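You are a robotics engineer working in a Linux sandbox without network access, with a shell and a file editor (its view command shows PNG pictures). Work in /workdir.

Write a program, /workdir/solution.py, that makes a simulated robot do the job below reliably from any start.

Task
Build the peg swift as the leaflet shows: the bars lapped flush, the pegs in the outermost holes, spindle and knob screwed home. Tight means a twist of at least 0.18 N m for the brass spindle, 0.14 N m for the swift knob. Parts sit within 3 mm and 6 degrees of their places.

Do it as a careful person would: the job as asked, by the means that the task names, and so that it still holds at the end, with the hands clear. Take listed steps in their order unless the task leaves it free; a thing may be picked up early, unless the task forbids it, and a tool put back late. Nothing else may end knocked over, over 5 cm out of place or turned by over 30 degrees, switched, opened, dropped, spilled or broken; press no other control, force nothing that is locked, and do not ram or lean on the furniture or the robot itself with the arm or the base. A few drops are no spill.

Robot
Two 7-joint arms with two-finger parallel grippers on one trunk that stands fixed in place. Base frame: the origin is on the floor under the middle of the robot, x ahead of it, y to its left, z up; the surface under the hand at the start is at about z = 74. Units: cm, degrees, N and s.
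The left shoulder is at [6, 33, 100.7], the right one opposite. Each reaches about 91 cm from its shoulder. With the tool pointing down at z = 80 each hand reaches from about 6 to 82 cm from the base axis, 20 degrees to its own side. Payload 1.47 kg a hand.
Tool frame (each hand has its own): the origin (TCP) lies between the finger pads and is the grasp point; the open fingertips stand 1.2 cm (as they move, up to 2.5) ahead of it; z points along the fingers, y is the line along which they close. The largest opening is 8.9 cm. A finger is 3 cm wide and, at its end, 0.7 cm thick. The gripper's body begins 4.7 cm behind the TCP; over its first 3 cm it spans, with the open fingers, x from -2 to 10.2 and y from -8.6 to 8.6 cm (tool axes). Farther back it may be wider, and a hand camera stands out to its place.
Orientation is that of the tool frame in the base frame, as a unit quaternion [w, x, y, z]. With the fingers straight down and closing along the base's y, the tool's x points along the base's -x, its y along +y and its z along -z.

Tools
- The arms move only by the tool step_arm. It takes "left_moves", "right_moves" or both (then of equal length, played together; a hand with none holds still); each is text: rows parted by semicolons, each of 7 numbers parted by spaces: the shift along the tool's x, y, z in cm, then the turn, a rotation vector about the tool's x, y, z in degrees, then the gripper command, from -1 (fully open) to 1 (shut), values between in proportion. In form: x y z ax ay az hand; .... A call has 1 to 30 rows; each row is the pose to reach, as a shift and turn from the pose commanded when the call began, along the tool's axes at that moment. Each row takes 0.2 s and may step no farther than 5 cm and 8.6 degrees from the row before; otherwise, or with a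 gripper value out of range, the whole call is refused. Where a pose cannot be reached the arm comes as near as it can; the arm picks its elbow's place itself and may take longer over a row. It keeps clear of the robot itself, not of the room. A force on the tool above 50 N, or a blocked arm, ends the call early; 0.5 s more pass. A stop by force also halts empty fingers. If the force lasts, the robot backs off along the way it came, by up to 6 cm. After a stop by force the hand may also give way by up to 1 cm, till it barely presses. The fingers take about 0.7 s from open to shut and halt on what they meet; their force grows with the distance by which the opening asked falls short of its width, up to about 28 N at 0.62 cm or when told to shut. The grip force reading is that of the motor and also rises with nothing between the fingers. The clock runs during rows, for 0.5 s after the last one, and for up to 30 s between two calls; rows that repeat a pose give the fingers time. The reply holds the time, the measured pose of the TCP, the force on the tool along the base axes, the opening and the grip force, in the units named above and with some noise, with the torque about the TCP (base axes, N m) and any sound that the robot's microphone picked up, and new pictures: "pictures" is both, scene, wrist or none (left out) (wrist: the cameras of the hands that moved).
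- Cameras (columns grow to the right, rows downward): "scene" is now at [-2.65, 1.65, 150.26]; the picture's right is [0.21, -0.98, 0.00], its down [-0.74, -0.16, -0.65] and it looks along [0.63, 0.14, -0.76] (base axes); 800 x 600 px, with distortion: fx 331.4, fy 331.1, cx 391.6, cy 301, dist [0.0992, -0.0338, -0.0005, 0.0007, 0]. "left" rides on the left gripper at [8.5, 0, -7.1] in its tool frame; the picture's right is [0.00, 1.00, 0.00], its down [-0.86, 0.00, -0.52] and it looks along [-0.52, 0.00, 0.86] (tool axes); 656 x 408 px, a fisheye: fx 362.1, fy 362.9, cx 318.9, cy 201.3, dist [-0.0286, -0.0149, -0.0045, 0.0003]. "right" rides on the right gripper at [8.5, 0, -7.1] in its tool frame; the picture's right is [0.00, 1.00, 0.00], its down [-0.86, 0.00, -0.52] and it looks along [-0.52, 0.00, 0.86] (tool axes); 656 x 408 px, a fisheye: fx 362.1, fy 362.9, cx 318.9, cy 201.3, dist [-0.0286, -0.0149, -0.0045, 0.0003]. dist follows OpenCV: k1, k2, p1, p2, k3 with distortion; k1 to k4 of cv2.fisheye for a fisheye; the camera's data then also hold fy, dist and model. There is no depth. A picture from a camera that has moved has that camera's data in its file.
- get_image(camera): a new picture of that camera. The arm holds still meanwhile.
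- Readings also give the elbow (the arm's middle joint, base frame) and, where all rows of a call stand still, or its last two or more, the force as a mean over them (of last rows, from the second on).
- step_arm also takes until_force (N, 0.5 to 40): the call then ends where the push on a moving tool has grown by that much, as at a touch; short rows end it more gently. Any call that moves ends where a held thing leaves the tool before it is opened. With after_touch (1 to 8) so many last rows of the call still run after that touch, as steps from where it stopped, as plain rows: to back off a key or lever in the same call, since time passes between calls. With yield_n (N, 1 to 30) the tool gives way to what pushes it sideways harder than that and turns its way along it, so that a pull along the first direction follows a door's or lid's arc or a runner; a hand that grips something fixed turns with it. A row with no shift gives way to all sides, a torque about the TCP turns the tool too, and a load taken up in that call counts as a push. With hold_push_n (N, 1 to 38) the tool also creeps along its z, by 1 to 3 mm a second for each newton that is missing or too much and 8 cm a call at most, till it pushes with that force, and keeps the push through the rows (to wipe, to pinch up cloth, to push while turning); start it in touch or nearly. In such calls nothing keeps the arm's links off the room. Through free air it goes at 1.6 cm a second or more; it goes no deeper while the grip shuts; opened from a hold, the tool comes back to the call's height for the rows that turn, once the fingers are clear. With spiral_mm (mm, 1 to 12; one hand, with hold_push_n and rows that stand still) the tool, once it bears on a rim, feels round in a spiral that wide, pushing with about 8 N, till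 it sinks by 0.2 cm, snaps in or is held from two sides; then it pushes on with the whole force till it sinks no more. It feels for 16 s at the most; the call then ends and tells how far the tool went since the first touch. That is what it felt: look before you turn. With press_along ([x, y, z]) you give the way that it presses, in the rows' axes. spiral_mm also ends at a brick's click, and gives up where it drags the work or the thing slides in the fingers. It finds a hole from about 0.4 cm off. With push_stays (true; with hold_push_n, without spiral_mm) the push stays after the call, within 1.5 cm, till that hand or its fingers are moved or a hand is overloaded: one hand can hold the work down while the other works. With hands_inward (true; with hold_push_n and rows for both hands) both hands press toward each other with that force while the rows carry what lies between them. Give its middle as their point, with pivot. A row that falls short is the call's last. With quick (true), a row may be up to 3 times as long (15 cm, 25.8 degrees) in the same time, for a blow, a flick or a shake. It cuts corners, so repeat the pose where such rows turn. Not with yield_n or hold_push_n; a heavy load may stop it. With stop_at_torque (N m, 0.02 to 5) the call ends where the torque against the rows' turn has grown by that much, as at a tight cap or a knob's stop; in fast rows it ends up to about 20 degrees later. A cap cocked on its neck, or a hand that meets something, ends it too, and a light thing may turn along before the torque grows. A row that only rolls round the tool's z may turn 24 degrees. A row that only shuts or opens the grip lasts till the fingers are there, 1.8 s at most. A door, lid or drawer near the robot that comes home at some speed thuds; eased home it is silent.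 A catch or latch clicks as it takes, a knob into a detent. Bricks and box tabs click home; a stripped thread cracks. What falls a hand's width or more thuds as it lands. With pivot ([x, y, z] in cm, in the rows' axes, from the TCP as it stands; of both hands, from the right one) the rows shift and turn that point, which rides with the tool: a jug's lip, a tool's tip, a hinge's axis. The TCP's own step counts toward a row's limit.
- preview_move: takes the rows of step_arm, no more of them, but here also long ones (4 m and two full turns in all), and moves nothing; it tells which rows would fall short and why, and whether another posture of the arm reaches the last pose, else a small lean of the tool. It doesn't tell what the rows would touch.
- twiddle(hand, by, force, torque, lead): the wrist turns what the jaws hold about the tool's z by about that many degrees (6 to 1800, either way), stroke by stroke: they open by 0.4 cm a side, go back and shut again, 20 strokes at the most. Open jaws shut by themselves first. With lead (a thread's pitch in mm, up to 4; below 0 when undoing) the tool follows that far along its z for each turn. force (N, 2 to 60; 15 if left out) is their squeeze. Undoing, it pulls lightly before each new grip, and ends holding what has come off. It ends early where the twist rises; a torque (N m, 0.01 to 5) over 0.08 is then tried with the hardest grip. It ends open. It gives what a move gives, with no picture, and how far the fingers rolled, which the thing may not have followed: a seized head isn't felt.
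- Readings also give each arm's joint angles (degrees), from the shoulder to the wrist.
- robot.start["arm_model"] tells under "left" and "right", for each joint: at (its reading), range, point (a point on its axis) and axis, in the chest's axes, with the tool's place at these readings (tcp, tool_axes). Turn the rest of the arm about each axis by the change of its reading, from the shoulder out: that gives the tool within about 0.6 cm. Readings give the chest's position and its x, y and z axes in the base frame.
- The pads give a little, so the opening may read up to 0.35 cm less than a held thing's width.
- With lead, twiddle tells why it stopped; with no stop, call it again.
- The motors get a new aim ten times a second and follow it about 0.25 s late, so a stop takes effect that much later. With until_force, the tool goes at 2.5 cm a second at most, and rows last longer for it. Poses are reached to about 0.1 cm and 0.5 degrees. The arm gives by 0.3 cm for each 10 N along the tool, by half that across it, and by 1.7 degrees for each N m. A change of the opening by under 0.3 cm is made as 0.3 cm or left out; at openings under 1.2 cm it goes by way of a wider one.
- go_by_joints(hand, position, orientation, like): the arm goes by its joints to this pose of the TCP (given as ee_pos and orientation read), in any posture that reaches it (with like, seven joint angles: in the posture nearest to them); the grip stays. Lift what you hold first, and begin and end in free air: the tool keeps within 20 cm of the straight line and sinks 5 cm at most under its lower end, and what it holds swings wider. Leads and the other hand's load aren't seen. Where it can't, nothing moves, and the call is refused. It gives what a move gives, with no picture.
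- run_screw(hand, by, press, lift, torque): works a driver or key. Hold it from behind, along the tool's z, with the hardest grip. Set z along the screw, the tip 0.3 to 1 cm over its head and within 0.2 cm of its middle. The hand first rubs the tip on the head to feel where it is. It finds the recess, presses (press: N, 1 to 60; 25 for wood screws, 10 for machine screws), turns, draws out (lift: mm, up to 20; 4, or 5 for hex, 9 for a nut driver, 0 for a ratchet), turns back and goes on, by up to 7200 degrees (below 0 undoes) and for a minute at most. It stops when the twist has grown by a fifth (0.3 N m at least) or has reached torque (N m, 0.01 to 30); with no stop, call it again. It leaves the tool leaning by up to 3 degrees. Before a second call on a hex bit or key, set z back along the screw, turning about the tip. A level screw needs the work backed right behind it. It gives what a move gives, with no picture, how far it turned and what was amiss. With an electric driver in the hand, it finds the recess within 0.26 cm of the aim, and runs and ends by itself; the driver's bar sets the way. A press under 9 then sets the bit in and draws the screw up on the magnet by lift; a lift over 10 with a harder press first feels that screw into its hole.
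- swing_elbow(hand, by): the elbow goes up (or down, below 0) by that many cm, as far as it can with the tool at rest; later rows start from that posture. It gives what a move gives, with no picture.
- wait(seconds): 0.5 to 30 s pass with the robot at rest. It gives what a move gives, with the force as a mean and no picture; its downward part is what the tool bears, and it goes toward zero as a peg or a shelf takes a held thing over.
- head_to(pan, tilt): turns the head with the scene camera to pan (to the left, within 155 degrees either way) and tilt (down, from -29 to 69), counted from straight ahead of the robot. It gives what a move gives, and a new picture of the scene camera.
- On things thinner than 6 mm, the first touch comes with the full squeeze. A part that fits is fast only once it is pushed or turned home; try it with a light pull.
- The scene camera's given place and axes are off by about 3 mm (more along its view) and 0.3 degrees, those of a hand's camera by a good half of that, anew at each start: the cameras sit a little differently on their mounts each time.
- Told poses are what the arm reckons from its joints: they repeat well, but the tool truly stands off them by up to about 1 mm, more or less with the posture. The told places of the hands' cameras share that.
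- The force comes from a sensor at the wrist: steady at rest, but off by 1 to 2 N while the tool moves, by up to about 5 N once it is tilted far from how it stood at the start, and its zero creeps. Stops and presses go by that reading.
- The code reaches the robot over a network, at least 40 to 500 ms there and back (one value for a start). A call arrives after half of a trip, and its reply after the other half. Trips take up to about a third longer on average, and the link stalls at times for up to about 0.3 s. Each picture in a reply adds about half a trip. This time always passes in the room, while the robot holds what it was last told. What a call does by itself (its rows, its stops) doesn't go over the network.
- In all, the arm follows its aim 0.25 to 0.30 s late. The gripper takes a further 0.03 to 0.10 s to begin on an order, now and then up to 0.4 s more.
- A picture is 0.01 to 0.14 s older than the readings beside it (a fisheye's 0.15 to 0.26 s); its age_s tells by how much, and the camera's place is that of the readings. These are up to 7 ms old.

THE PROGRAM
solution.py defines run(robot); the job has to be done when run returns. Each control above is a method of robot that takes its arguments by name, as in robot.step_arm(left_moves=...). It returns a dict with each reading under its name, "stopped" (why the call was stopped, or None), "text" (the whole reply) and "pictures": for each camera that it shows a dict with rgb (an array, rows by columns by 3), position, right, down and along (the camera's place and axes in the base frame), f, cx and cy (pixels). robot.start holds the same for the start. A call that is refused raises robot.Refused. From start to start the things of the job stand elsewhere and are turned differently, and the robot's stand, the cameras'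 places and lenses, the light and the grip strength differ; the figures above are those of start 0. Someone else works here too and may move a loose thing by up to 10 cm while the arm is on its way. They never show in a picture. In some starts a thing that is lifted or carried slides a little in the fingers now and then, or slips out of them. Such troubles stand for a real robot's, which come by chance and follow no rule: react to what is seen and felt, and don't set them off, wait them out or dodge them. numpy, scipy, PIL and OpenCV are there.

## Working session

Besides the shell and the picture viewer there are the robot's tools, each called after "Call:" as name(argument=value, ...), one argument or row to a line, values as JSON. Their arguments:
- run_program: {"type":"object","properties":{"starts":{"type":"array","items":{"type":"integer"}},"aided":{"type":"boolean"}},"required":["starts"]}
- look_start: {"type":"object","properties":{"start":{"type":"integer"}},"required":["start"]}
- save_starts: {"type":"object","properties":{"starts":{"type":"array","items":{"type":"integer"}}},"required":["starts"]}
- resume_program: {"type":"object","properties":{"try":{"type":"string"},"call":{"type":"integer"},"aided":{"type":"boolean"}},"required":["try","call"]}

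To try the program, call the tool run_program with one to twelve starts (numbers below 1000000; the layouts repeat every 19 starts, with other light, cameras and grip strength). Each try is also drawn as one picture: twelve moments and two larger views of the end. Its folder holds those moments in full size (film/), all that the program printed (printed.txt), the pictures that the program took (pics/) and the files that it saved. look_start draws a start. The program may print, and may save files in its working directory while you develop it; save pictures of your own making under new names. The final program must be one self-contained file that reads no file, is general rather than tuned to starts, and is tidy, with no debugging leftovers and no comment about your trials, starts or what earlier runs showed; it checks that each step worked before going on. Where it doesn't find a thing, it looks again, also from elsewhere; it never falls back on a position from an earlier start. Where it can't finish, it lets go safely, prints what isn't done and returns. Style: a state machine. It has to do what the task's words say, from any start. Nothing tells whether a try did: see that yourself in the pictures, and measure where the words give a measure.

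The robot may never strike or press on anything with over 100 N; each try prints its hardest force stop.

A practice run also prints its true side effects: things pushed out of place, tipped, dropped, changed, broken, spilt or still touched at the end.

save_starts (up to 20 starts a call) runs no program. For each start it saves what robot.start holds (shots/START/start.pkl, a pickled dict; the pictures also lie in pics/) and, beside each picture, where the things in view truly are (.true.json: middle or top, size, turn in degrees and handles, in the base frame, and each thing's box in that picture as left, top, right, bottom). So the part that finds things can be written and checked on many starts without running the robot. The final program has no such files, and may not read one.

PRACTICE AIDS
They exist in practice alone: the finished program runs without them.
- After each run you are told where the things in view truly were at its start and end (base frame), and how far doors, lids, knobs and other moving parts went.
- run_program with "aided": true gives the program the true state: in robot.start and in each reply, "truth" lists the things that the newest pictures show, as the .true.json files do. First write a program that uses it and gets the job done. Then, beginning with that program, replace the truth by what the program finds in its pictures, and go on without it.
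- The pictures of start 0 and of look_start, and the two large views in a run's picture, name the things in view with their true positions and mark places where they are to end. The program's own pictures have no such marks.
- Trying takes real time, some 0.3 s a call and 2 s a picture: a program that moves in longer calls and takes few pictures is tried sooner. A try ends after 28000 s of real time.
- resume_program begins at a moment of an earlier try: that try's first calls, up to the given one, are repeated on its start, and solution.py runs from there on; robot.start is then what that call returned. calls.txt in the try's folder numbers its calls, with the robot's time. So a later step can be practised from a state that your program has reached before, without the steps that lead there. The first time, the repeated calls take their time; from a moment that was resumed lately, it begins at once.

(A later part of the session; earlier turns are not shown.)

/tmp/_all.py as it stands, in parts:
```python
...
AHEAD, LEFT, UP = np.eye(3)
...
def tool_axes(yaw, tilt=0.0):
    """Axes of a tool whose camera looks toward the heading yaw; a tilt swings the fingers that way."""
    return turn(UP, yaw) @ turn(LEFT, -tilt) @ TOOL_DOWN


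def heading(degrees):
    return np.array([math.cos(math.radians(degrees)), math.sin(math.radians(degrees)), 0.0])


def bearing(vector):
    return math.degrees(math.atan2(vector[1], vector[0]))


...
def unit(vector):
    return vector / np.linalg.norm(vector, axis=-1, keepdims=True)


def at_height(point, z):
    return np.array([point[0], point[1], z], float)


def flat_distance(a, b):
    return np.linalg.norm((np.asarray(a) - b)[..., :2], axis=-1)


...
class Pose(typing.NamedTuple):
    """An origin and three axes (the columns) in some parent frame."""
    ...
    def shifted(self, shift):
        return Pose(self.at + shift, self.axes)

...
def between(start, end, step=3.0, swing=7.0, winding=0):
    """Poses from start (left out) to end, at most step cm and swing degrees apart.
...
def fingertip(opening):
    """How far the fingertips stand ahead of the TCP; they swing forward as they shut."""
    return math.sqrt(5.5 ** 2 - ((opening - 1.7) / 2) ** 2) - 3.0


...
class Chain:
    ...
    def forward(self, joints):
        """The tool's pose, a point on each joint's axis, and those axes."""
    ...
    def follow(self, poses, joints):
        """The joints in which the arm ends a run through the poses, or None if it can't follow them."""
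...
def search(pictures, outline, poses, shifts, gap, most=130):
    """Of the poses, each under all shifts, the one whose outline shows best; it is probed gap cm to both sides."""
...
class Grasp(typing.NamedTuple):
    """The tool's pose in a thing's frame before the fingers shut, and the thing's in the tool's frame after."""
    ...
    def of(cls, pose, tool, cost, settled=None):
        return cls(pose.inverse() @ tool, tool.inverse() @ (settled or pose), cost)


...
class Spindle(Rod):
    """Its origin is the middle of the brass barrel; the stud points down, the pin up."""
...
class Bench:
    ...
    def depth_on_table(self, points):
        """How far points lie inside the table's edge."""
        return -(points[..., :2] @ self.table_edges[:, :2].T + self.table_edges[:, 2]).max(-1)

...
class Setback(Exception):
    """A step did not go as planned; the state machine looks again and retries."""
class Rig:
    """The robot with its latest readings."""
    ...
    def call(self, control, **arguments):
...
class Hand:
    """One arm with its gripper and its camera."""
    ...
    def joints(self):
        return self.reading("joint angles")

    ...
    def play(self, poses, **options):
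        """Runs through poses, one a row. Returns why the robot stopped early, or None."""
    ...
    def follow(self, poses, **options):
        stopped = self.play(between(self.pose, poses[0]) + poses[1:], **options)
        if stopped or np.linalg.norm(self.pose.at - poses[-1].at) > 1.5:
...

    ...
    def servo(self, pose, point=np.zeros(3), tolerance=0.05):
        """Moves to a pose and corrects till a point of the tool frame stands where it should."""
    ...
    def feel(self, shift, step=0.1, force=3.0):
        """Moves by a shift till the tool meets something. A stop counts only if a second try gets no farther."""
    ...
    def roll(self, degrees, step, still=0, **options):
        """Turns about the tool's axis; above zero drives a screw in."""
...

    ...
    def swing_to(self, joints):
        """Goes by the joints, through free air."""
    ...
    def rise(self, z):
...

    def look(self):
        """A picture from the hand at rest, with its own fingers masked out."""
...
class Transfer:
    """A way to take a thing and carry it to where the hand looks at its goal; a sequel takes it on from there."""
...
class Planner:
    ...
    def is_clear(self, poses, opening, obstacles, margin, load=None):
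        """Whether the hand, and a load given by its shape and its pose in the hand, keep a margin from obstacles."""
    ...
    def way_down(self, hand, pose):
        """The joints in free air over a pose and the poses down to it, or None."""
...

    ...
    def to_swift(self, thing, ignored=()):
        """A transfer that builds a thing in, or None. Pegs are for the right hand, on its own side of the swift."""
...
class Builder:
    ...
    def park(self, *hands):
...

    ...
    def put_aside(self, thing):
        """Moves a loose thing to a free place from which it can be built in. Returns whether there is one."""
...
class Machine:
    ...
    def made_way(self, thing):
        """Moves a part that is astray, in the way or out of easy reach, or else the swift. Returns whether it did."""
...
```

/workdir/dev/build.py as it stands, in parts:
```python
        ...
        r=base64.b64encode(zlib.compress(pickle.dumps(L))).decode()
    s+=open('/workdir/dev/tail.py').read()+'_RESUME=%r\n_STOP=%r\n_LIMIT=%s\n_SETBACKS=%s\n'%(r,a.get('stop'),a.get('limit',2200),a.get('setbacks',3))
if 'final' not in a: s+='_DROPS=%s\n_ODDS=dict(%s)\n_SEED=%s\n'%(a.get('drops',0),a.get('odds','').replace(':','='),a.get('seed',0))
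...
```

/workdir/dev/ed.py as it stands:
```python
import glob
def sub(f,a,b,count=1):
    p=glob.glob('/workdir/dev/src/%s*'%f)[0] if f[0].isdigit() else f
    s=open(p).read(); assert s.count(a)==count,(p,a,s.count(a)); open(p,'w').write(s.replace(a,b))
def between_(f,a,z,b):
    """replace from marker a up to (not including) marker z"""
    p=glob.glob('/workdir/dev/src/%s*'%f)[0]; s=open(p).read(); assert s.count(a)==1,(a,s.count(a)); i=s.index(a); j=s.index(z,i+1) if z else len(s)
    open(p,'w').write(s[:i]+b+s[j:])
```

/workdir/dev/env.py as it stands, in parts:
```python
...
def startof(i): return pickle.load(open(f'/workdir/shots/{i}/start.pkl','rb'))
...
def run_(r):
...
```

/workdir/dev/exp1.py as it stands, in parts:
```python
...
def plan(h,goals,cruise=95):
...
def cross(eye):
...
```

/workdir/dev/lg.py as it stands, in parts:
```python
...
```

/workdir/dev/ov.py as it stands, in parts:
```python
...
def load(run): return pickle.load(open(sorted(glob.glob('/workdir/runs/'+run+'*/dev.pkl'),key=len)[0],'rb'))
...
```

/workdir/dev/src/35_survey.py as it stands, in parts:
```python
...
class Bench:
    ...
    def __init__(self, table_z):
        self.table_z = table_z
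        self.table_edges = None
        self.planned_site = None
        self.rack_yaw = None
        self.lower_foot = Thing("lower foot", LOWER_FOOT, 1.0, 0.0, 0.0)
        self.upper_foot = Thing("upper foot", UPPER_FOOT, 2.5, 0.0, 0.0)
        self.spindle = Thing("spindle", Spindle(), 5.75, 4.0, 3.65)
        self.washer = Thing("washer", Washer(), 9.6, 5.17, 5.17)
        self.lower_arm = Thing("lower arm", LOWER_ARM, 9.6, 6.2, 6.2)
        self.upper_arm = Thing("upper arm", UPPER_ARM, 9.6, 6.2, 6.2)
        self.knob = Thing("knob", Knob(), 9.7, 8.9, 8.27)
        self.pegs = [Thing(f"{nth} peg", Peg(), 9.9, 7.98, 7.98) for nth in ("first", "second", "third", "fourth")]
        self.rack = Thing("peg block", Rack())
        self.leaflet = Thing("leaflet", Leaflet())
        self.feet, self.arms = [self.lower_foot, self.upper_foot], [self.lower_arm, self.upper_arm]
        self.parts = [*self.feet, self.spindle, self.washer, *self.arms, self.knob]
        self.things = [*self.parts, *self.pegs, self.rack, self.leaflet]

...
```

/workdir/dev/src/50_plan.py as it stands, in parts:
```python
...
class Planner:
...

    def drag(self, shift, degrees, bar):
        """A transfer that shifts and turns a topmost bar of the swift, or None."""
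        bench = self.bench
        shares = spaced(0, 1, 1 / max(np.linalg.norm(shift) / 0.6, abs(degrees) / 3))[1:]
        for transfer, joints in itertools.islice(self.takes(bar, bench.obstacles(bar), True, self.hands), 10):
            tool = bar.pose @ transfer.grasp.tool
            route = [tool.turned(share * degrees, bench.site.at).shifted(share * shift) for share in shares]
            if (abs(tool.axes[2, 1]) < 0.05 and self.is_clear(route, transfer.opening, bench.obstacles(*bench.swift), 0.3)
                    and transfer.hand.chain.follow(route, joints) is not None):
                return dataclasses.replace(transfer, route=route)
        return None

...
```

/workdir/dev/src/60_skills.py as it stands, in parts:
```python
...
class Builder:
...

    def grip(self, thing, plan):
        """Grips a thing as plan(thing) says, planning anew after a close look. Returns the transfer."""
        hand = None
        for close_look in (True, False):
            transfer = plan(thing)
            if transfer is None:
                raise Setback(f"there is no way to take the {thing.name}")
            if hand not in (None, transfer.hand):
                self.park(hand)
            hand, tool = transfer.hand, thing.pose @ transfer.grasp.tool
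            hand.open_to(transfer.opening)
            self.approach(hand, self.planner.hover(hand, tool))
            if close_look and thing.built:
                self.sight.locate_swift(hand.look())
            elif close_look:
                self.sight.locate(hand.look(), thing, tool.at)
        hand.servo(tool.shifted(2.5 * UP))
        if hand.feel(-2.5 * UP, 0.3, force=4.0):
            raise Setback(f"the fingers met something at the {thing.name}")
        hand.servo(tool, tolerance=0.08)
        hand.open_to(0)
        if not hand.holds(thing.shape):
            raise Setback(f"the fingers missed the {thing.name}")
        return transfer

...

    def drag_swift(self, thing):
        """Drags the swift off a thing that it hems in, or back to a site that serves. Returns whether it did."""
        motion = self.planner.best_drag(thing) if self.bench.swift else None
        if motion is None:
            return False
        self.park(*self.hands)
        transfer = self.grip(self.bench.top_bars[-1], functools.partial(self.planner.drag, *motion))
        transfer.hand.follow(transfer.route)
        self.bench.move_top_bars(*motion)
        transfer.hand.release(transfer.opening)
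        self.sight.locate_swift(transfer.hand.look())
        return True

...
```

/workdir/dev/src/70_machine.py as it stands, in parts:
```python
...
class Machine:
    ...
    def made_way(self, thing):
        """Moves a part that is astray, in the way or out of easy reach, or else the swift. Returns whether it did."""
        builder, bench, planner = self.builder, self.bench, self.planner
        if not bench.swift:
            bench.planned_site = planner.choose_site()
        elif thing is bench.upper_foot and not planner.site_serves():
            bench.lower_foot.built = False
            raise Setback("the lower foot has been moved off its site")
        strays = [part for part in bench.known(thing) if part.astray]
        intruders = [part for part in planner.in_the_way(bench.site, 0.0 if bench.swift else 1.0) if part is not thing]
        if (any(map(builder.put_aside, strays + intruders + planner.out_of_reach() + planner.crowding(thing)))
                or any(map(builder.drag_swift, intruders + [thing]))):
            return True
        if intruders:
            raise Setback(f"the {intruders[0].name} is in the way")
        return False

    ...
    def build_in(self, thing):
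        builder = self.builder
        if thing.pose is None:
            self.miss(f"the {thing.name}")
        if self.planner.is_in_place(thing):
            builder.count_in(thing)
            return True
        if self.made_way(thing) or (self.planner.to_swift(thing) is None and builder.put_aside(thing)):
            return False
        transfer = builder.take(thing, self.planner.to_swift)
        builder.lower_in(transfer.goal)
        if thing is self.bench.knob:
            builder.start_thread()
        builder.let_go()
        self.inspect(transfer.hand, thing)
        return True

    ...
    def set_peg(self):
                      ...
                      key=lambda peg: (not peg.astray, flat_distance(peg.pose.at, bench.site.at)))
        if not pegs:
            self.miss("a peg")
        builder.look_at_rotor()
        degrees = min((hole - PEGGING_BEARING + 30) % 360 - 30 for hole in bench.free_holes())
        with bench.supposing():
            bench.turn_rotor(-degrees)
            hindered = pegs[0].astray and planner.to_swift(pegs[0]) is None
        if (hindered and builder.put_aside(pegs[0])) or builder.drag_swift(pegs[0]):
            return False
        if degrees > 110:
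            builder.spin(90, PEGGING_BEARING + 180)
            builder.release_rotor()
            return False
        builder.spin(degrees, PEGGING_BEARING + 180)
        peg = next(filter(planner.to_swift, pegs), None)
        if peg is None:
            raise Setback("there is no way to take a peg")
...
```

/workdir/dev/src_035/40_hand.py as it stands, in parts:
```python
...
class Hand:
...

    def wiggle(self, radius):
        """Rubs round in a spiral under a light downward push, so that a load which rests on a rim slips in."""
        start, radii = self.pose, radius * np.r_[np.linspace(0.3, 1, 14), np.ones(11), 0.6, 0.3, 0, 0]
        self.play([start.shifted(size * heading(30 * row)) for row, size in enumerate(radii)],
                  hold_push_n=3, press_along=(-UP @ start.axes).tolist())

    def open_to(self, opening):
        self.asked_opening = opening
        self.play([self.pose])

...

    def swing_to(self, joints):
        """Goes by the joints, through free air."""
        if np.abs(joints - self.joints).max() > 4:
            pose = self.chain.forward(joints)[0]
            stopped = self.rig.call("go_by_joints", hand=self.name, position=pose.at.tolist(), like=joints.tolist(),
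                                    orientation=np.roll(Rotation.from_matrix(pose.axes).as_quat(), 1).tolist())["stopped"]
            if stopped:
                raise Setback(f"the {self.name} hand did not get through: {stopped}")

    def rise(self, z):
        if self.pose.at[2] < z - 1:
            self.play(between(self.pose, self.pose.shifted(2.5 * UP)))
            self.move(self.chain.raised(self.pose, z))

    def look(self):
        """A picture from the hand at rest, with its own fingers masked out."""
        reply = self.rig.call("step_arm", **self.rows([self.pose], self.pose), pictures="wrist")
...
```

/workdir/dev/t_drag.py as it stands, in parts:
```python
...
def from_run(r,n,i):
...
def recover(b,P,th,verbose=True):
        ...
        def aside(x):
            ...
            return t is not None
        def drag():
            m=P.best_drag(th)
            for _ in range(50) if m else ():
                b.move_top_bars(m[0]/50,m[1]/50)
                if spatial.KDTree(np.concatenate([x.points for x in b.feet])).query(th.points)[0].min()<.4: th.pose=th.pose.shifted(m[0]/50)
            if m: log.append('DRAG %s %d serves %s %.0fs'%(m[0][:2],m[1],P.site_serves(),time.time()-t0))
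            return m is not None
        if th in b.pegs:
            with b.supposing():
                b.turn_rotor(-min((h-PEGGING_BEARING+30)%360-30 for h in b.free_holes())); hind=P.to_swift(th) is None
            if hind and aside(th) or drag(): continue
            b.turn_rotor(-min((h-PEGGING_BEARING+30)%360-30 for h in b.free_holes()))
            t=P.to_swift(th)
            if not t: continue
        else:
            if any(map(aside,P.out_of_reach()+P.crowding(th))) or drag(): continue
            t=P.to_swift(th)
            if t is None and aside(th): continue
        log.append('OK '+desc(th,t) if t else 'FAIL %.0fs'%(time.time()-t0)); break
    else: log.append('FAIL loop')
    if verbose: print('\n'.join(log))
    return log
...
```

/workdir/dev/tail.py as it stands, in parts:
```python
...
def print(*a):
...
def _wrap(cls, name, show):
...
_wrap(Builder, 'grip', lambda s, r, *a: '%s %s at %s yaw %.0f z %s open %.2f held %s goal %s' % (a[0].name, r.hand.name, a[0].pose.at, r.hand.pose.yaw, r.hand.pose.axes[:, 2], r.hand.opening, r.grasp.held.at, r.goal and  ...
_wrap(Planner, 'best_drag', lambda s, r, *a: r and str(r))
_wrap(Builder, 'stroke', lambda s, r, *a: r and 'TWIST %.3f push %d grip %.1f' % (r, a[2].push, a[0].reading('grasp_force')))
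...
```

View /tmp/a.png

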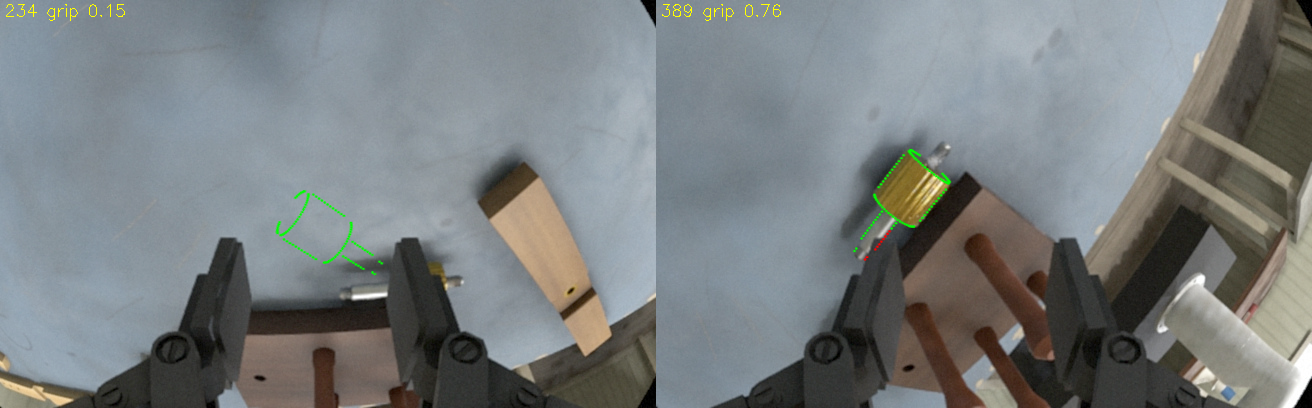

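```bash
cd /workdir && cat > /tmp/t2.py <<'E'
exec(open('/workdir/dev/t_drag.py').read().split("if __name__=='__main__':\n    for r")[0])
rig=Rig(types.SimpleNamespace(start=startof(16))); H={n:Hand(rig,n) for n in('left','right')}
def dev(h,a,b):
    P=np.array([H[h].chain.forward(a+s*(b-a))[0].at for s in np.linspace(0,1,21)]); line=np.linspace(P[0],P[-1],21); u=unit(P[-1]-P[0]+1e-9)
    return np.linalg.norm(P-line,axis=1).max(), np.linalg.norm(np.cross(P-P[0],u),axis=1).max(), min(P[0,2],P[-1,2])-P[:,2].min(), P[:,2].max()-max(P[0,2],P[-1,2])
out=[]
for d in sorted(glob.glob('/workdir/runs/03[2-9]*/log.pkl')):
    n0,L=pickle.load(open(d,'rb')); j={}
    for c,kw,o in L:
        if c=='go_by_joints' and kw['hand'] in j:
            out.append((*dev(kw['hand'],j[kw['hand']],np.array(kw['like'])),'refused' in o, 0 if 'refused' in o else np.abs(np.array(o[kw['hand']+'_joint angles'])-kw['like']).max(), *kw['position']))
        for h in H:
            if h+'_joint angles' in o: j[h]=np.array(o[h+'_joint angles'])
out=np.array(out); print(len(out)); print(out[out[:,4]>0]); 
for k in (0,1,2,5): print(out[np.argsort(-out[:,k])[:6]])
E
python /tmp/t2.py
```

```text
2214
[[17.65 17.06  0.    6.06  1.    0.   63.99  1.01 98.96]]
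[[ 26.86  24.76   0.     3.53   0.     0.8   26.49 -54.99  99.82]
 [ 26.71  24.69   0.     3.65   0.     0.8   26.49 -54.99  99.82]
 [ 26.67  25.05   2.9    0.     0.     0.6   26.5  -54.99  99.82]
 [ 26.17  22.62   0.     4.83   0.     0.9   26.49 -55.    99.79]
 [ 25.72  22.69   0.     6.44   0.     0.8   26.5  -55.    99.83]
 [ 25.6   24.62   0.     6.1    0.     2.31  42.51  22.3   99.02]]
[[ 26.67  25.05   2.9    0.     0.     0.6   26.5  -54.99  99.82]
 [ 26.86  24.76   0.     3.53   0.     0.8   26.49 -54.99  99.82]
 [ 26.71  24.69   0.     3.65   0.     0.8   26.49 -54.99  99.82]
 [ 25.6   24.62   0.     6.1    0.     2.31  42.51  22.3   99.02]
 [ 25.58  24.6    0.     6.11   0.     1.31  42.57  22.27  98.99]
 [ 25.14  23.89   0.    16.8    0.     0.3   26.5  -55.    99.83]]
[[ 21.84  21.27  11.87   0.     0.     0.5   26.52 -55.    99.84]
 [ 20.47  19.55   7.31   0.     0.     0.6   26.5  -54.99  99.83]
 [ 24.76  23.57   5.92   0.     0.     0.8   26.49 -55.02  99.84]
 [ 26.67  25.05   2.9    0.     0.     0.6   26.5  -54.99  99.82]
 [  2.92   2.47   2.03   0.     0.     0.5   26.49 -55.01  99.82]
 [  6.37   3.32   1.49   0.     0.     0.9   26.51  54.97  99.82]]
[[  0.     0.     0.     0.     0.    12.2   50.97 -17.77  99.02]
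 [ 11.44  10.41   0.     0.8    0.    10.67  57.94 -13.38  98.99]
 [ 12.45  11.93   0.     1.41   0.    10.1   46.03  -2.56  99.03]
 [ 12.8   12.37   0.     0.92   0.     9.85  40.28  -0.76  99.  ]
 [  9.77   9.29   0.     1.47   0.     9.1   51.95 -12.02  99.02]
 [  8.48   8.05   0.     1.23   0.     8.9   51.9   16.04  99.02]]
```

```bash
cd /workdir && python - <<'E'
exec(open('/workdir/dev/ed.py').read())
between_('40','''    def swing_to(self, joints):''','''    def rise(self''','''    def swing_to(self, joints):
        """Goes through free air by the joints or, where the robot refuses that, by rows along their sweep."""
        sweep, goal = np.abs(joints - self.joints), self.chain.forward(joints)[0]
        if sweep.max() < 4:
            return
        try:
            stopped = self.rig.call("go_by_joints", hand=self.name, position=goal.at.tolist(), like=joints.tolist(),
                                    orientation=np.roll(Rotation.from_matrix(goal.axes).as_quat(), 1).tolist())["stopped"]
        except Setback:
            poses = [self.chain.forward(step)[0] for step in np.linspace(self.joints, joints, 2 + int(sweep.sum() / 3))]
            stopped = self.play([Pose(np.maximum(pose.at, at_height(pose.at, min(goal.at[2], poses[0].at[2]))), pose.axes)
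                                 for pose in poses])
        if stopped:
            raise Setback(f"the {self.name} hand did not get through: {stopped}")

''')
between_('40','''    def wiggle(self, radius):''','''    def open_to''','''    def rub(self, shifts, push):
        """Runs through shifts from where the tool stands, under a light downward push."""
        start = self.pose
        self.play([start.shifted(shift) for shift in shifts], hold_push_n=push, press_along=(-UP @ start.axes).tolist())

    def wiggle(self, radius):
        """Rubs round in a spiral, so that a load which rests on a rim slips in."""
        radii = radius * np.r_[np.linspace(0.3, 1, 14), np.ones(11), 0.6, 0.3, 0, 0]
        self.rub([size * heading(30 * row) for row, size in enumerate(radii)], 3)

''')
sub('60','''    def grip(self, thing, plan):
        """Grips a thing as plan(thing) says, planning anew after a close look. Returns the transfer."""
''','''    def reach(self, thing, plan):
        """Brings a hand just over a thing as plan(thing) says, planning anew after a close look. Returns the transfer."""
''')
sub('60','''        hand.servo(tool.shifted(2.5 * UP))
        if hand.feel(-2.5 * UP, 0.3, force=4.0):''','''        hand.servo(tool.shifted(2.5 * UP))
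        return transfer

    def grip(self, thing, plan):
        transfer = self.reach(thing, plan)
        hand, tool = transfer.hand, thing.pose @ transfer.grasp.tool
        if hand.feel(-2.5 * UP, 0.3, force=4.0):''')
sub('60','''    def drag_swift(self, thing):''','''    def draw_out(self, thing):
        """Presses on a thing that no hand can take and draws it off its neighbours. Returns whether there is a way."""
        if self.planner.draw_out(thing) is None:
            return False
        self.park(*self.hands)
        transfer = self.reach(thing, self.planner.draw_out)
        if not transfer.hand.feel(-4 * UP):
            raise Setback(f"the fingers missed the {thing.name}")
        transfer.hand.rub([pose.at - transfer.route[0].at for pose in transfer.route], 5)
        thing.astray = True
        return True

    def drag_swift(self, thing):''')
sub('50','''    def drag(self, shift, degrees, bar):''','''    def ways_out(self, thing):
        """The bearings on which a thing soonest gets away from all else and stays on the table."""
        others = spatial.KDTree(self.bench.obstacles(thing))

        def room(way):
            path = thing.points + np.array([1, 2, 4])[:, None, None] * heading(way)
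            return np.minimum(others.query(path)[0], self.bench.depth_on_table(path)).min(1).sum()

        return sorted(range(0, 360, 15), key=room, reverse=True)[:5]

    def draw_out(self, thing):
        """A transfer in which the shut fingertips bear on a thing and slide or roll it along, or None."""
        obstacles, points = self.bench.obstacles(thing), thing.points
        top = at_height(points[points[:, 2] > points[:, 2].max() - 0.4].mean(0), points[:, 2].max())
        hands = sorted(self.hands, key=lambda hand: flat_distance(hand.chain.shoulder, top))
        for tilt, turned, way, hand in itertools.product((0, 15, -15, -30, -45), (180, 0, 150, 210, 30, -30),
                                                         self.ways_out(thing), hands):
            tool = Pose(top - heading(way), tool_axes(way + turned, tilt)) @ Pose(-1.5 * np.sign(tilt) * AHEAD - fingertip(0) * UP)
            route = [tool] + between(tool, tool.shifted(4.5 * heading(way)), 0.25)
            hover = self.hover(hand, tool)
            down = self.way_down(hand, hover)
            poses = down and down[1] + between(hover, tool) + route
            if poses and self.is_clear(poses, 0, obstacles, 0.3) and hand.chain.follow(poses, down[0]) is not None:
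                return Transfer(hand, Grasp.of(thing.pose, tool, 0), 0, route=route)
        return None

    def drag(self, shift, degrees, bar):''')
sub('70','''                or any(map(builder.drag_swift, intruders + [thing]))):''','''                or any(map(builder.drag_swift, intruders + [thing])) or any(map(builder.draw_out, intruders))):''')
sub('70','''        if self.made_way(thing) or (self.planner.to_swift(thing) is None and builder.put_aside(thing)):
            return False
''','''        if self.made_way(thing):
            return False
        if self.planner.to_swift(thing) is None and (builder.put_aside(thing) or builder.draw_out(thing)):
            return False
''')
sub('70','''        if (hindered and builder.put_aside(pegs[0])) or builder.drag_swift(pegs[0]):
''','''        remedies = (builder.put_aside, builder.drag_swift, builder.draw_out) if hindered else (builder.drag_swift,)
        if any(remedy(pegs[0]) for remedy in remedies):
''')
s=open('dev/t_drag.py').read()
s=s.replace("        if th in b.pegs:\n","""        def out():
            t=P.draw_out(th)
            if t:
                d=t.route[-1].at-t.route[0].at; log.append('OUT %s y%.0f t%.0f way %.0f %.0fs'%(t.hand.name[0],t.route[0].yaw,tilt(t.route[0]),bearing(d),time.time()-t0)); th.pose=th.pose.shifted(d*(.5 if abs(th.pose.axes[2,2])<.5 else 1))
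            return t is not None
        if th in b.pegs:
""").replace("if hind and aside(th) or drag(): continue","if hind and aside(th) or drag() or hind and out(): continue").replace("if t is None and aside(th): continue","if t is None and (aside(th) or out()): continue")
open('dev/t_drag.py','w').write(s)
s=open('dev/tail.py').read()
s=s.replace("_wrap(Planner, 'best_drag'","_wrap(Builder, 'draw_out', lambda s, r, *a: r and 'DROPPED no: drew out %s from %s tcp %s %s' % (a[0].name, a[0].pose.at, s.left.pose.at, s.right.pose.at))\n_wrap(Planner, 'best_drag'")
open('dev/tail.py','w').write(s)
E
cat > /tmp/t1.py <<'E'
exec(open('/workdir/dev/t_drag.py').read().split("if __name__=='__main__':\n    for r")[0])
b,P=from_run('039_start52',393,52%19); th=b.spindle; recover(b,P,th)
for r,i in (('035_start17',17),('035_start19',0)):
    try:
        n=max(run_(r)['states']); b,P=from_run(r,n,i); print(r,n,run_(r)['states'][n][0],[(t.name,t.pose and t.pose.at) for t in b.things if t.astray])
        for th in b.things:
            if th.astray and th.pose: recover(b,P,th)
    except IndexError as e: print(r,e)
E
python /tmp/t1.py; cat dev/t_stray.py
```

```text
OUT r y-195 t0 way -15 1s
ASIDE spindle:r y-101 t25 o2.0>(66,-40) y-131 n10 up0 2s
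OK spindle:r y-131 t26 o2.0>(58,0) y-140 n19
035_start17 187 LOWER_FOOT [('washer', array([65.23, -2.92, 75.18]))]
ASIDE lower foot:r y-112 t0 o2.0>(70,-20) y-97 n10 up1 2s
OK washer:r y-160 t0 o2.0>(58,0) y-160 n10
035_start19 420 KNOB []
"""random strays near the swift, planner only"""
exec(open('/workdir/dev/t_drag.py').read().split("if __name__=='__main__':\n    for r")[0])
R=[(d.split('/')[-2],int(d.split('/')[-2].split('start')[1])) for d in sorted(glob.glob('/workdir/runs/029*/dev.pkl')+glob.glob('/workdir/runs/032*/dev.pkl'))]
rng=np.random.default_rng(int(sys.argv[1])); N=int(sys.argv[2]); kinds=sys.argv[3].split(',')
for k in range(N):
    kind=kinds[k%len(kinds)]; st={'washer':'WASHER','spindle':'SPINDLE','knob':'KNOB','head':'KNOB','side':'KNOB','peg':'PEGS'}[kind]
    while True:
        r,i=R[rng.integers(len(R))]; ns=[n for n,(s,_) in run_(r)['states'].items() if s==st]
        if ns: break
    n=ns[rng.integers(min(4,len(ns))) if kind=='peg' else 0]; b,P=from_run(r,n,i); _RUNS[r]['pics']=None
    th={'washer':b.washer,'spindle':b.spindle,'peg':[p for p in b.pegs if not p.built][0]}.get(kind,b.knob)
    lie={'head':Knob.on_head,'side':Knob.on_side}.get(kind,th.shape.resting); tree=spatial.KDTree(b.obstacles(th)); old=th.pose.at
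    while True:
        c=b.hole(PEGGING_BEARING) if kind=='peg' else b.site.at
        c=c+(old-c)*rng.random()**3+rng.normal(0,6,3)
        th.pose=Pose.level(at_height(c,b.table_z),rng.uniform(0,360)*(kind!='head'))@lie
        if tree.query(th.points)[0].min()>.55 and tree.query(th.points.mean(0))[0]>1.6 and b.depth_on_table(th.points).min()>0: break
    th.astray=True; b.settle(th); at=th.pose.at; t0=time.time(); d=flat_distance(at,b.site.at); y=th.pose.yaw
    pickle.dump((r,n,i,kind,tuple(th.pose)),open('/tmp/stray_%s_%d.pkl'%(sys.argv[1],k),'wb'))
    log=recover(b,P,th,False)
    print(k,kind,r,at[:2].round(),'r%.0f'%d,' '.join(l.split()[0] for l in log),'%.0fs'%(time.time()-t0),flush=True)
```

```bash
cd /workdir && python dev/build.py resume=039_start52:393 stop=TIGHTEN_SPINDLE limit=4000 setbacks=4; grep -n "^ *39[2-4]" runs/039_start52/calls.txt | cut -c1-120
```

```text
(922.9, 393, 'SPINDLE')
2582 lines
392:392 921.8 s go_by_joints
393:393 922.9 s head_to
394:394 927.3 s head_to
```

Call:
resume_program(
  try="039_start52",
  call=393,
)

```text
start 52: the program ran to its end; ended at 1097 s after 86 calls; force stops 0; side effects: none; picture: runs/040_start52/film.png
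truly, at the start (base frame, cm): 
truly, at the end (base frame, cm): 
   [408] draw_out DROPPED no: drew out spindle from [ 60.68 -36.41  75.53] tcp [26.52 55.01 99.87] [ 64.14 -37.18  79.35]
stopped on purpose
```

```bash
cd /workdir && cut -c1-200 runs/040_start52/verbose.txt; python dev/lg.py runs/040_start52 400 410
```

```text
== SPINDLE at call 393
   [394] survey t 924 cpu 4 missing []
   [398] fit locate share 0.81 -> [ 60.68 -36.41  75.53] 80.4 
   [407] feel right True tcp [ 59.67 -36.14  79.35]
   [408] draw_out DROPPED no: drew out spindle from [ 60.68 -36.41  75.53] tcp [26.52 55.01 99.87] [ 64.14 -37.18  79.35]
== SPINDLE at call 411
   [418] fit STRAY share 0.75 -> [ 62.8  -36.9   75.44] 79.3 up [-1.   -0.06  0.  ]
   [418] fit STRAY share 0.48 -> [ 62.73 -37.56  74.15] -0.1 up [ 0.07 -0.09  0.99]
   [422] survey t 988 cpu 18 missing []
   [426] fit locate share 0.80 -> [ 62.79 -36.85  75.52] 79.0 
   [430] feel right False tcp [ 63.72 -36.66  77.72]
   [433] grip spindle right at [ 62.79 -36.85  75.52] yaw -101 z [-0.42  0.09 -0.91] open 2.88 held [-0.4   0.11  2.37] goal (array([ 66.  , -40.  ,  75.53]), array([-1.,  0.,  0.]))
   [436] fit in_hand share 0.83 -> [ 65.91 -39.99  79.47] 49.0 moved [-0.07 -0.09  0.12] [ 0.02 -0.31 -0.01]
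   [443] feel right True tcp [ 66.27 -39.66  77.98] load z 1.41
== SPINDLE at call 448
   [449] survey t 1036 cpu 24 missing []
   [453] fit locate share 0.90 -> [ 66.08 -39.92  75.52] 48.7 
   [457] feel right False tcp [ 66.73 -39.17  77.11]
   [459] grip spindle right at [ 66.08 -39.92  75.52] yaw -132 z [-0.29 -0.33 -0.9 ] open 2.88 held [-0.17  0.    1.85] goal (array([57.97,  0.5 , 78.05]), array([0., 0., 1.]))
   [462] fit in_hand share 0.74 -> [53.36  1.29 82.26] 40.1 moved [-0.09 -0.01  0.09] [ 0.01 -0.62  0.13]
   [462] fit bars share 0.98 -> [58.    0.48 74.08] 15.1 
   [466] feel right True tcp [56.78 -0.59 80.43] load z 5.30
   [467] wiggle 0.15 short 0.31 F [-1.6  0.7  0.1]
   [469] feel right True tcp [56.73 -0.61 79.44] load z 4.31
   [470] wiggle 0.22 short 0.29 F [0.5 1.7 0.4]
   [472] feel right True tcp [56.78 -0.58 79.42] load z 4.29
   [475] fit bars share 0.87 -> [58.05  0.55 74.06] 14.8 
   [475] fit is_seated share 0.77 -> [58.1   0.58 78.16] 39.8 
   [475] is_seated spindle True rise 0.11
Done: standing the spindle in the feet.
== TIGHTEN_SPINDLE at call 478
stopped on purpose
400 step r 1 {} t936.3 [ 59.8  -36.16  87.5 ] [ 0.5 -0.2 -0.2] [0.04 0.05 0.02] 0.0 22.4  
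401 step r 4 {} t937.7 [ 59.64 -36.12  81.97] [ 0.5 -0.1 -0.1] [0.05 0.05 0.02] 0.0 22.0  
402 step r 2 {} t938.7 [ 59.75 -36.13  81.94] [ 0.6 -0.2 -0.1] [0.05 0.07 0.02] 0.0 22.5  
403 step r 2 {} t939.8 [ 59.76 -36.13  81.95] [ 0.6 -0.2  0. ] [0.06 0.07 0.02] 0.0 22.7  
404 step r 2 {} t940.8 [ 59.65 -36.15  81.93] [ 0.7 -0.1 -0.2] [0.04 0.09 0.01] 0.0 22.8  
405 step r 2 {} t941.8 [ 59.65 -36.14  81.93] [ 0.7 -0.1 -0.1] [0.04 0.09 0.02] 0.0 22.8  
406 step r 30 {'until_force': 3.0} t948.4 [ 59.76 -36.16  79.37] [ 0.3 -0.3  1.1] [0.04 0.05 0.02] 0.0 22.1 stopped in row 30 (right hand): the force on the tool changed by as mu 
407 step r 15 {'until_force': 3.0} t949.7 [ 59.67 -36.14  79.35] [0.3 0.  0.5] [0.04 0.09 0.01] 0.0 23.1 stopped in row 3 (right hand): the force on the tool changed by as muc 
408 step r 19 {'hold_push_n': 5, 'press_along': [0.0019820872857692325, -0.0002597493418850809, 0.9999980019281393]} t954.1 [ 64.14 -37.18  79.35] [0.4 2.1 3.8] [0.1  0.14 0.  ] 0.0 22.1  
409 step r 1 {} t954.9 [ 63.91 -37.34  81.49] [ 0.6 -0.3 -0.5] [0.06 0.08 0.01] 0.0 22.8  
410 step r 6 {} t956.9 [ 64.04 -37.39  99.2 ] [ 0.5 -0.2  0.2] [0.04 0.06 0.01] 0.0 22.4  
```

```bash
cd /workdir && python - <<'E'
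import glob,re,collections,numpy as np
Z=collections.defaultdict(list); R=collections.defaultdict(list)
for f in sorted(glob.glob('runs/03[2-9]*/verbose.txt')+glob.glob('runs/04*/verbose.txt')):
    z=None
    for l in open(f):
        m=re.search(r'feel .* True .*load z (\S+)',l)
        if m: z=float(m.group(1))
        m=re.search(r'is_seated (.*) True rise (\S+)',l)
        if m and z is not None: Z[m.group(1)].append(z); R[m.group(1)].append(float(m.group(2))); z=None
for k in Z: print(k,len(Z[k]),np.percentile(Z[k],[0,5,50,95,100]).round(2),np.percentile(R[k],[0,5,50,95,100]).round(2))
E
```

```text
knob 16 [8.63 8.64 8.65 8.78 8.79] [-0.34 -0.32 -0.24 -0.17 -0.1 ]
washer 23 [4.93 5.07 5.16 5.23 5.24] [-0.07 -0.04  0.09  0.19  0.21]
lower arm 22 [6.1  6.1  6.17 6.25 6.26] [-0.1  -0.02  0.04  0.11  0.11]
upper arm 22 [6.01 6.09 6.15 6.27 6.28] [-0.04 -0.04  0.01  0.06  0.07]
lower foot 24 [-0.21 -0.13 -0.04  0.04  0.06] [-0.16 -0.14 -0.02  0.04  0.05]
upper foot 24 [-0.11 -0.08 -0.02  0.05  0.08] [-0.12 -0.07 -0.02  0.04  0.05]
spindle 23 [4.02 4.02 4.13 4.26 4.29] [0.03 0.03 0.08 0.12 0.14]
```

```bash
cd /workdir && python - <<'E'
import glob,re,collections,numpy as np
Z=[]
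for f in sorted(glob.glob('runs/03[2-9]*/verbose.txt')):
    z=None; on=False
    for l in open(f):
        if l.startswith('=='): on='== KNOB' in l
        m=re.search(r'feel .* True .*load z (\S+)',l)
        if m: z=float(m.group(1))
        if on and ' roll ' in l: Z.append(z)
print(sorted(Z))
exec(open('/workdir/dev/ed.py').read())
sub('35','Spindle(), 5.75, 4.0, 3.65)','Spindle(), 5.75, 4.1, 3.65)')
E
python dev/build.py limit=4000 setbacks=6; cp -r dev/src dev/src_041
```

```text
[8.69, 8.71, 8.71, 8.72, 8.72, 8.72, 8.73, 8.73, 8.73, 8.74, 8.74, 8.74, 8.77, 8.79, 8.83, 8.92]
2582 lines
```

Call:
run_program(
  starts=[55,56,57,58,59,60,61,62,63,64,65,66],
)

```text
start 55: the program ran to its end; ended at 1559 s after 822 calls; force stops 0; side effects: none; picture: runs/041_start55/film.png
truly, at the start (base frame, cm): 
truly, at the end (base frame, cm): lower swift foot middle [56.9, -1.8, 75.1], turned -120.0 degrees; swift cross foot middle [56.8, -1.8, 75.1], turned 150.0 degrees; swift arm middle [57.0, -1.9, 81.1], turned -75.0 degrees; swift arm middle [56.9, -1.9, 81.1], turned -166.0 degrees; swift peg middle [75.3, 2.7, 85.6], turned 78.0 degrees; swift peg middle [61.8, -20.2, 85.6], turned -11.0 degrees; swift peg middle [38.6, -6.4, 85.6], turned -102.0 degrees; swift peg middle [52.1, 16.5, 85.6], turned 169.0 degrees; swift knob middle [56.9, -1.8, 83.2], turned 26.0 degrees
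Done: turning the arms as the leaflet shows them.

start 56: the program ran to its end; ended at 1429 s after 769 calls; force stops 0; side effects: none; picture: runs/041_start56/film.png
truly, at the start (base frame, cm): 
truly, at the end (base frame, cm): lower swift foot middle [60.3, -2.2, 75.1], turned -167.0 degrees; swift cross foot middle [60.3, -2.2, 75.1], turned 104.0 degrees; swift arm middle [60.4, -2.2, 81.1], turned 58.0 degrees; swift arm middle [60.4, -2.1, 81.1], turned -32.0 degrees; swift peg middle [76.6, -12.1, 85.6], turned 10.0 degrees; swift peg middle [70.4, 13.9, 85.6], turned 100.0 degrees; swift peg middle [44.3, 7.9, 85.6], turned -169.0 degrees; swift peg middle [50.4, -18.2, 85.6], turned -79.0 degrees; brass spindle middle [60.3, -2.2, 78.8], turned 160.0 degrees; swift knob middle [60.3, -2.2, 83.2], turned 101.0 degrees
Done: turning the arms as the leaflet shows them.

start 57: the program ran to its end; ended at 2052 s after 886 calls; force stops 0; side effects: none; picture: runs/041_start57/film.png
truly, at the start (base frame, cm): 
truly, at the end (base frame, cm): lower swift foot middle [54.7, 8.0, 75.1], turned -137.0 degrees; swift cross foot middle [54.7, 8.0, 75.1], turned -47.0 degrees; swift arm middle [54.7, 7.9, 81.1], turned -92.0 degrees; swift arm middle [54.7, 7.9, 81.1], turned 177.0 degrees; swift peg middle [54.2, -11.1, 85.6], turned -54.0 degrees; swift peg middle [73.7, 7.1, 85.6], turned 35.0 degrees; swift peg middle [55.3, 26.9, 85.6], turned 127.0 degrees; swift peg middle [35.8, 8.8, 85.6], turned -145.0 degrees; swift knob middle [54.7, 8.0, 83.2], turned -28.0 degrees
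   [144] draw_out DROPPED no: drew out upper arm from [55.19 36.15 74.07] tcp [52.43 34.53 78.24] [ 26.52 -55.01  99.84]
While putting on the lower arm: the lower arm has slipped out.
Done: turning the arms as the leaflet shows them.

start 58: the program ran to its end; ended at 1552 s after 820 calls; force stops 0; side effects: none; picture: runs/041_start58/film.png
truly, at the start (base frame, cm): 
truly, at the end (base frame, cm): lower swift foot middle [57.1, 9.7, 75.1], turned 14.0 degrees; swift cross foot middle [57.1, 9.7, 75.1], turned 104.0 degrees; swift arm middle [57.2, 9.7, 81.1], turned -122.0 degrees; swift arm middle [57.2, 9.7, 81.1], turned 149.0 degrees; swift peg middle [67.2, 25.8, 85.6], turned 97.0 degrees; swift peg middle [73.4, -0.2, 85.6], turned 8.0 degrees; swift peg middle [47.1, -6.3, 85.6], turned -62.0 degrees; swift peg middle [41.0, 19.6, 85.6], turned -172.0 degrees; brass spindle middle [57.1, 9.7, 78.8], turned -167.0 degrees; swift knob middle [57.1, 9.7, 83.2], turned -1.0 degrees
Done: turning the arms as the leaflet shows them.

start 59: the program ran to its end; ended at 1722 s after 817 calls; force stops 0; side effects: none; picture: runs/041_start59/film.png
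truly, at the start (base frame, cm): 
truly, at the end (base frame, cm): lower swift foot middle [58.9, 1.7, 75.1], turned -1.0 degrees; swift cross foot middle [58.8, 1.7, 75.1], turned -91.0 degrees; swift arm middle [58.9, 1.7, 81.1], turned -136.0 degrees; swift arm middle [58.9, 1.7, 81.1], turned -46.0 degrees; swift peg middle [72.1, -12.0, 85.6], turned 5.0 degrees; swift peg middle [72.7, 14.7, 85.6], turned 85.0 degrees; swift peg middle [45.8, 15.4, 85.6], turned 175.0 degrees; swift peg middle [45.2, -11.4, 85.6], turned -86.0 degrees; brass spindle middle [58.9, 1.7, 78.8], turned -127.0 degrees; swift knob middle [58.9, 1.7, 83.2], turned 111.0 degrees
While laying down the lower foot: something lies under the upper arm.
While laying down the lower foot: the lower foot has slipped out.
Done: turning the arms as the leaflet shows them.

start 60: the program ran to its end; ended at 1728 s after 849 calls; force stops 0; side effects: none; picture: runs/041_start60/film.png
truly, at the start (base frame, cm): 
truly, at the end (base frame, cm): lower swift foot middle [57.0, 0.4, 75.1], turned -134.0 degrees; swift cross foot middle [57.0, 0.4, 75.1], turned 136.0 degrees; swift arm middle [57.1, 0.4, 81.1], turned -89.0 degrees; swift arm middle [57.1, 0.4, 81.1], turned 0.0 degrees; swift peg middle [57.6, -18.6, 85.6], turned -55.0 degrees; swift peg middle [76.1, 0.5, 85.6], turned 32.0 degrees; swift peg middle [56.7, 19.3, 85.6], turned 145.0 degrees; swift peg middle [38.2, 0.2, 85.6], turned -128.0 degrees; swift knob middle [57.0, 0.4, 83.2], turned -88.0 degrees
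While standing the spindle in the feet: the spindle is not where it was.
While lapping the upper arm over it: the upper arm has slipped out.
Done: turning the arms as the leaflet shows them.

start 61: the program ran to its end; ended at 1941 s after 892 calls; force stops 0; side effects: none; picture: runs/041_start61/film.png
truly, at the start (base frame, cm): 
truly, at the end (base frame, cm): lower swift foot middle [59.3, 2.0, 75.1], turned 45.0 degrees; swift cross foot middle [59.3, 2.0, 75.1], turned -44.0 degrees; swift arm middle [59.4, 2.0, 81.1], turned -89.0 degrees; swift arm middle [59.4, 2.0, 81.1], turned 0.0 degrees; swift peg middle [59.6, -17.0, 85.6], turned -86.0 degrees; swift peg middle [78.3, 1.9, 85.6], turned 23.0 degrees; swift peg middle [59.1, 21.0, 85.6], turned 115.0 degrees; swift peg middle [40.4, 2.1, 85.6], turned -156.0 degrees; swift knob middle [59.3, 2.0, 83.2], turned -71.0 degrees
While lapping the upper foot over it: the upper foot has slipped out.
While standing the spindle in the feet: the spindle has slipped out.
Done: turning the arms as the leaflet shows them.

start 62: the program ran to its end; ended at 1364 s after 727 calls; force stops 0; side effects: none; picture: runs/041_start62/film.png
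truly, at the start (base frame, cm): 
truly, at the end (base frame, cm): lower swift foot middle [61.5, -4.0, 75.1], turned 28.0 degrees; swift cross foot middle [61.5, -4.0, 75.1], turned 118.0 degrees; swift arm middle [61.5, -4.1, 81.1], turned -107.0 degrees; swift arm middle [61.5, -4.1, 81.1], turned 162.0 degrees; swift peg middle [79.6, -9.9, 85.6], turned 11.0 degrees; swift peg middle [55.9, -22.2, 85.6], turned -78.0 degrees; swift peg middle [43.5, 1.8, 85.6], turned -150.0 degrees; swift peg middle [67.1, 14.0, 85.6], turned 102.0 degrees; swift knob middle [61.5, -4.0, 83.2], turned -133.0 degrees
Done: turning the arms as the leaflet shows them.

start 63: the program ran to its end; ended at 1953 s after 980 calls; force stops 0; side effects: none; picture: runs/041_start63/film.png
truly, at the start (base frame, cm): 
truly, at the end (base frame, cm): lower swift foot middle [62.3, -0.2, 75.1], turned -118.0 degrees; swift cross foot middle [62.2, -0.2, 75.1], turned -28.0 degrees; swift arm middle [62.3, -0.2, 81.1], turned -72.0 degrees; swift arm middle [62.3, -0.2, 81.1], turned 17.0 degrees; swift peg middle [68.1, -18.3, 85.6], turned -59.0 degrees; swift peg middle [80.5, 5.2, 85.6], turned 31.0 degrees; swift peg middle [56.6, 17.9, 85.6], turned 123.0 degrees; swift peg middle [44.1, -5.7, 85.6], turned -150.0 degrees; swift knob middle [62.3, -0.2, 83.2], turned 142.0 degrees
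While laying down the lower foot: the upper arm has slipped out.
While starting the knob on its thread: the knob has slipped out.
Done: turning the arms as the leaflet shows them.

start 64: the program ran to its end; ended at 1558 s after 812 calls; force stops 0; side effects: none; picture: runs/041_start64/film.png
truly, at the start (base frame, cm): 
truly, at the end (base frame, cm): lower swift foot middle [54.3, 8.0, 75.1], turned 42.0 degrees; swift cross foot middle [54.3, 8.0, 75.1], turned -47.0 degrees; swift arm middle [54.3, 7.9, 81.1], turned 88.0 degrees; swift arm middle [54.3, 7.9, 81.1], turned 177.0 degrees; swift peg middle [73.2, 6.9, 85.6], turned 25.0 degrees; swift peg middle [53.5, -11.0, 85.6], turned -64.0 degrees; swift peg middle [35.3, 9.0, 85.6], turned -135.0 degrees; swift peg middle [55.0, 26.9, 85.6], turned 136.0 degrees; swift knob middle [54.3, 8.0, 83.2], turned 164.0 degrees
Done: turning the arms as the leaflet shows them.

start 65: the program ran to its end; ended at 1469 s after 739 calls; force stops 0; side effects: none; picture: runs/041_start65/film.png
truly, at the start (base frame, cm): 
truly, at the end (base frame, cm): lower swift foot middle [55.5, -1.0, 75.1], turned -136.0 degrees; swift cross foot middle [55.4, -1.0, 75.1], turned -46.0 degrees; swift arm middle [55.5, -1.1, 81.1], turned -91.0 degrees; swift arm middle [55.5, -1.1, 81.1], turned 178.0 degrees; swift peg middle [55.1, -20.1, 85.6], turned -58.0 degrees; swift peg middle [74.5, -1.7, 85.6], turned 31.0 degrees; swift peg middle [55.9, 17.9, 85.6], turned 122.0 degrees; swift peg middle [36.5, -0.4, 85.6], turned -148.0 degrees; swift knob middle [55.5, -1.0, 83.2], turned -58.0 degrees
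Done: turning the arms as the leaflet shows them.

start 66: the program ran to its end; ended at 1530 s after 769 calls; force stops 0; side effects: none; picture: runs/041_start66/film.png
truly, at the start (base frame, cm): 
truly, at the end (base frame, cm): lower swift foot middle [55.5, 12.0, 75.1], turned -1.0 degrees; swift cross foot middle [55.4, 12.0, 75.1], turned 89.0 degrees; swift arm middle [55.5, 12.0, 81.1], turned 44.0 degrees; swift arm middle [55.6, 12.0, 81.1], turned -46.0 degrees; swift peg middle [68.7, -1.7, 85.6], turned -31.0 degrees; swift peg middle [69.3, 25.0, 85.6], turned 56.0 degrees; swift peg middle [42.5, 25.7, 85.6], turned 148.0 degrees; swift peg middle [41.8, -1.0, 85.6], turned -101.0 degrees; brass spindle middle [55.5, 12.0, 78.8], turned 128.0 degrees; swift knob middle [55.5, 12.0, 83.2], turned -128.0 degrees
Done: turning the arms as the leaflet shows them.
```

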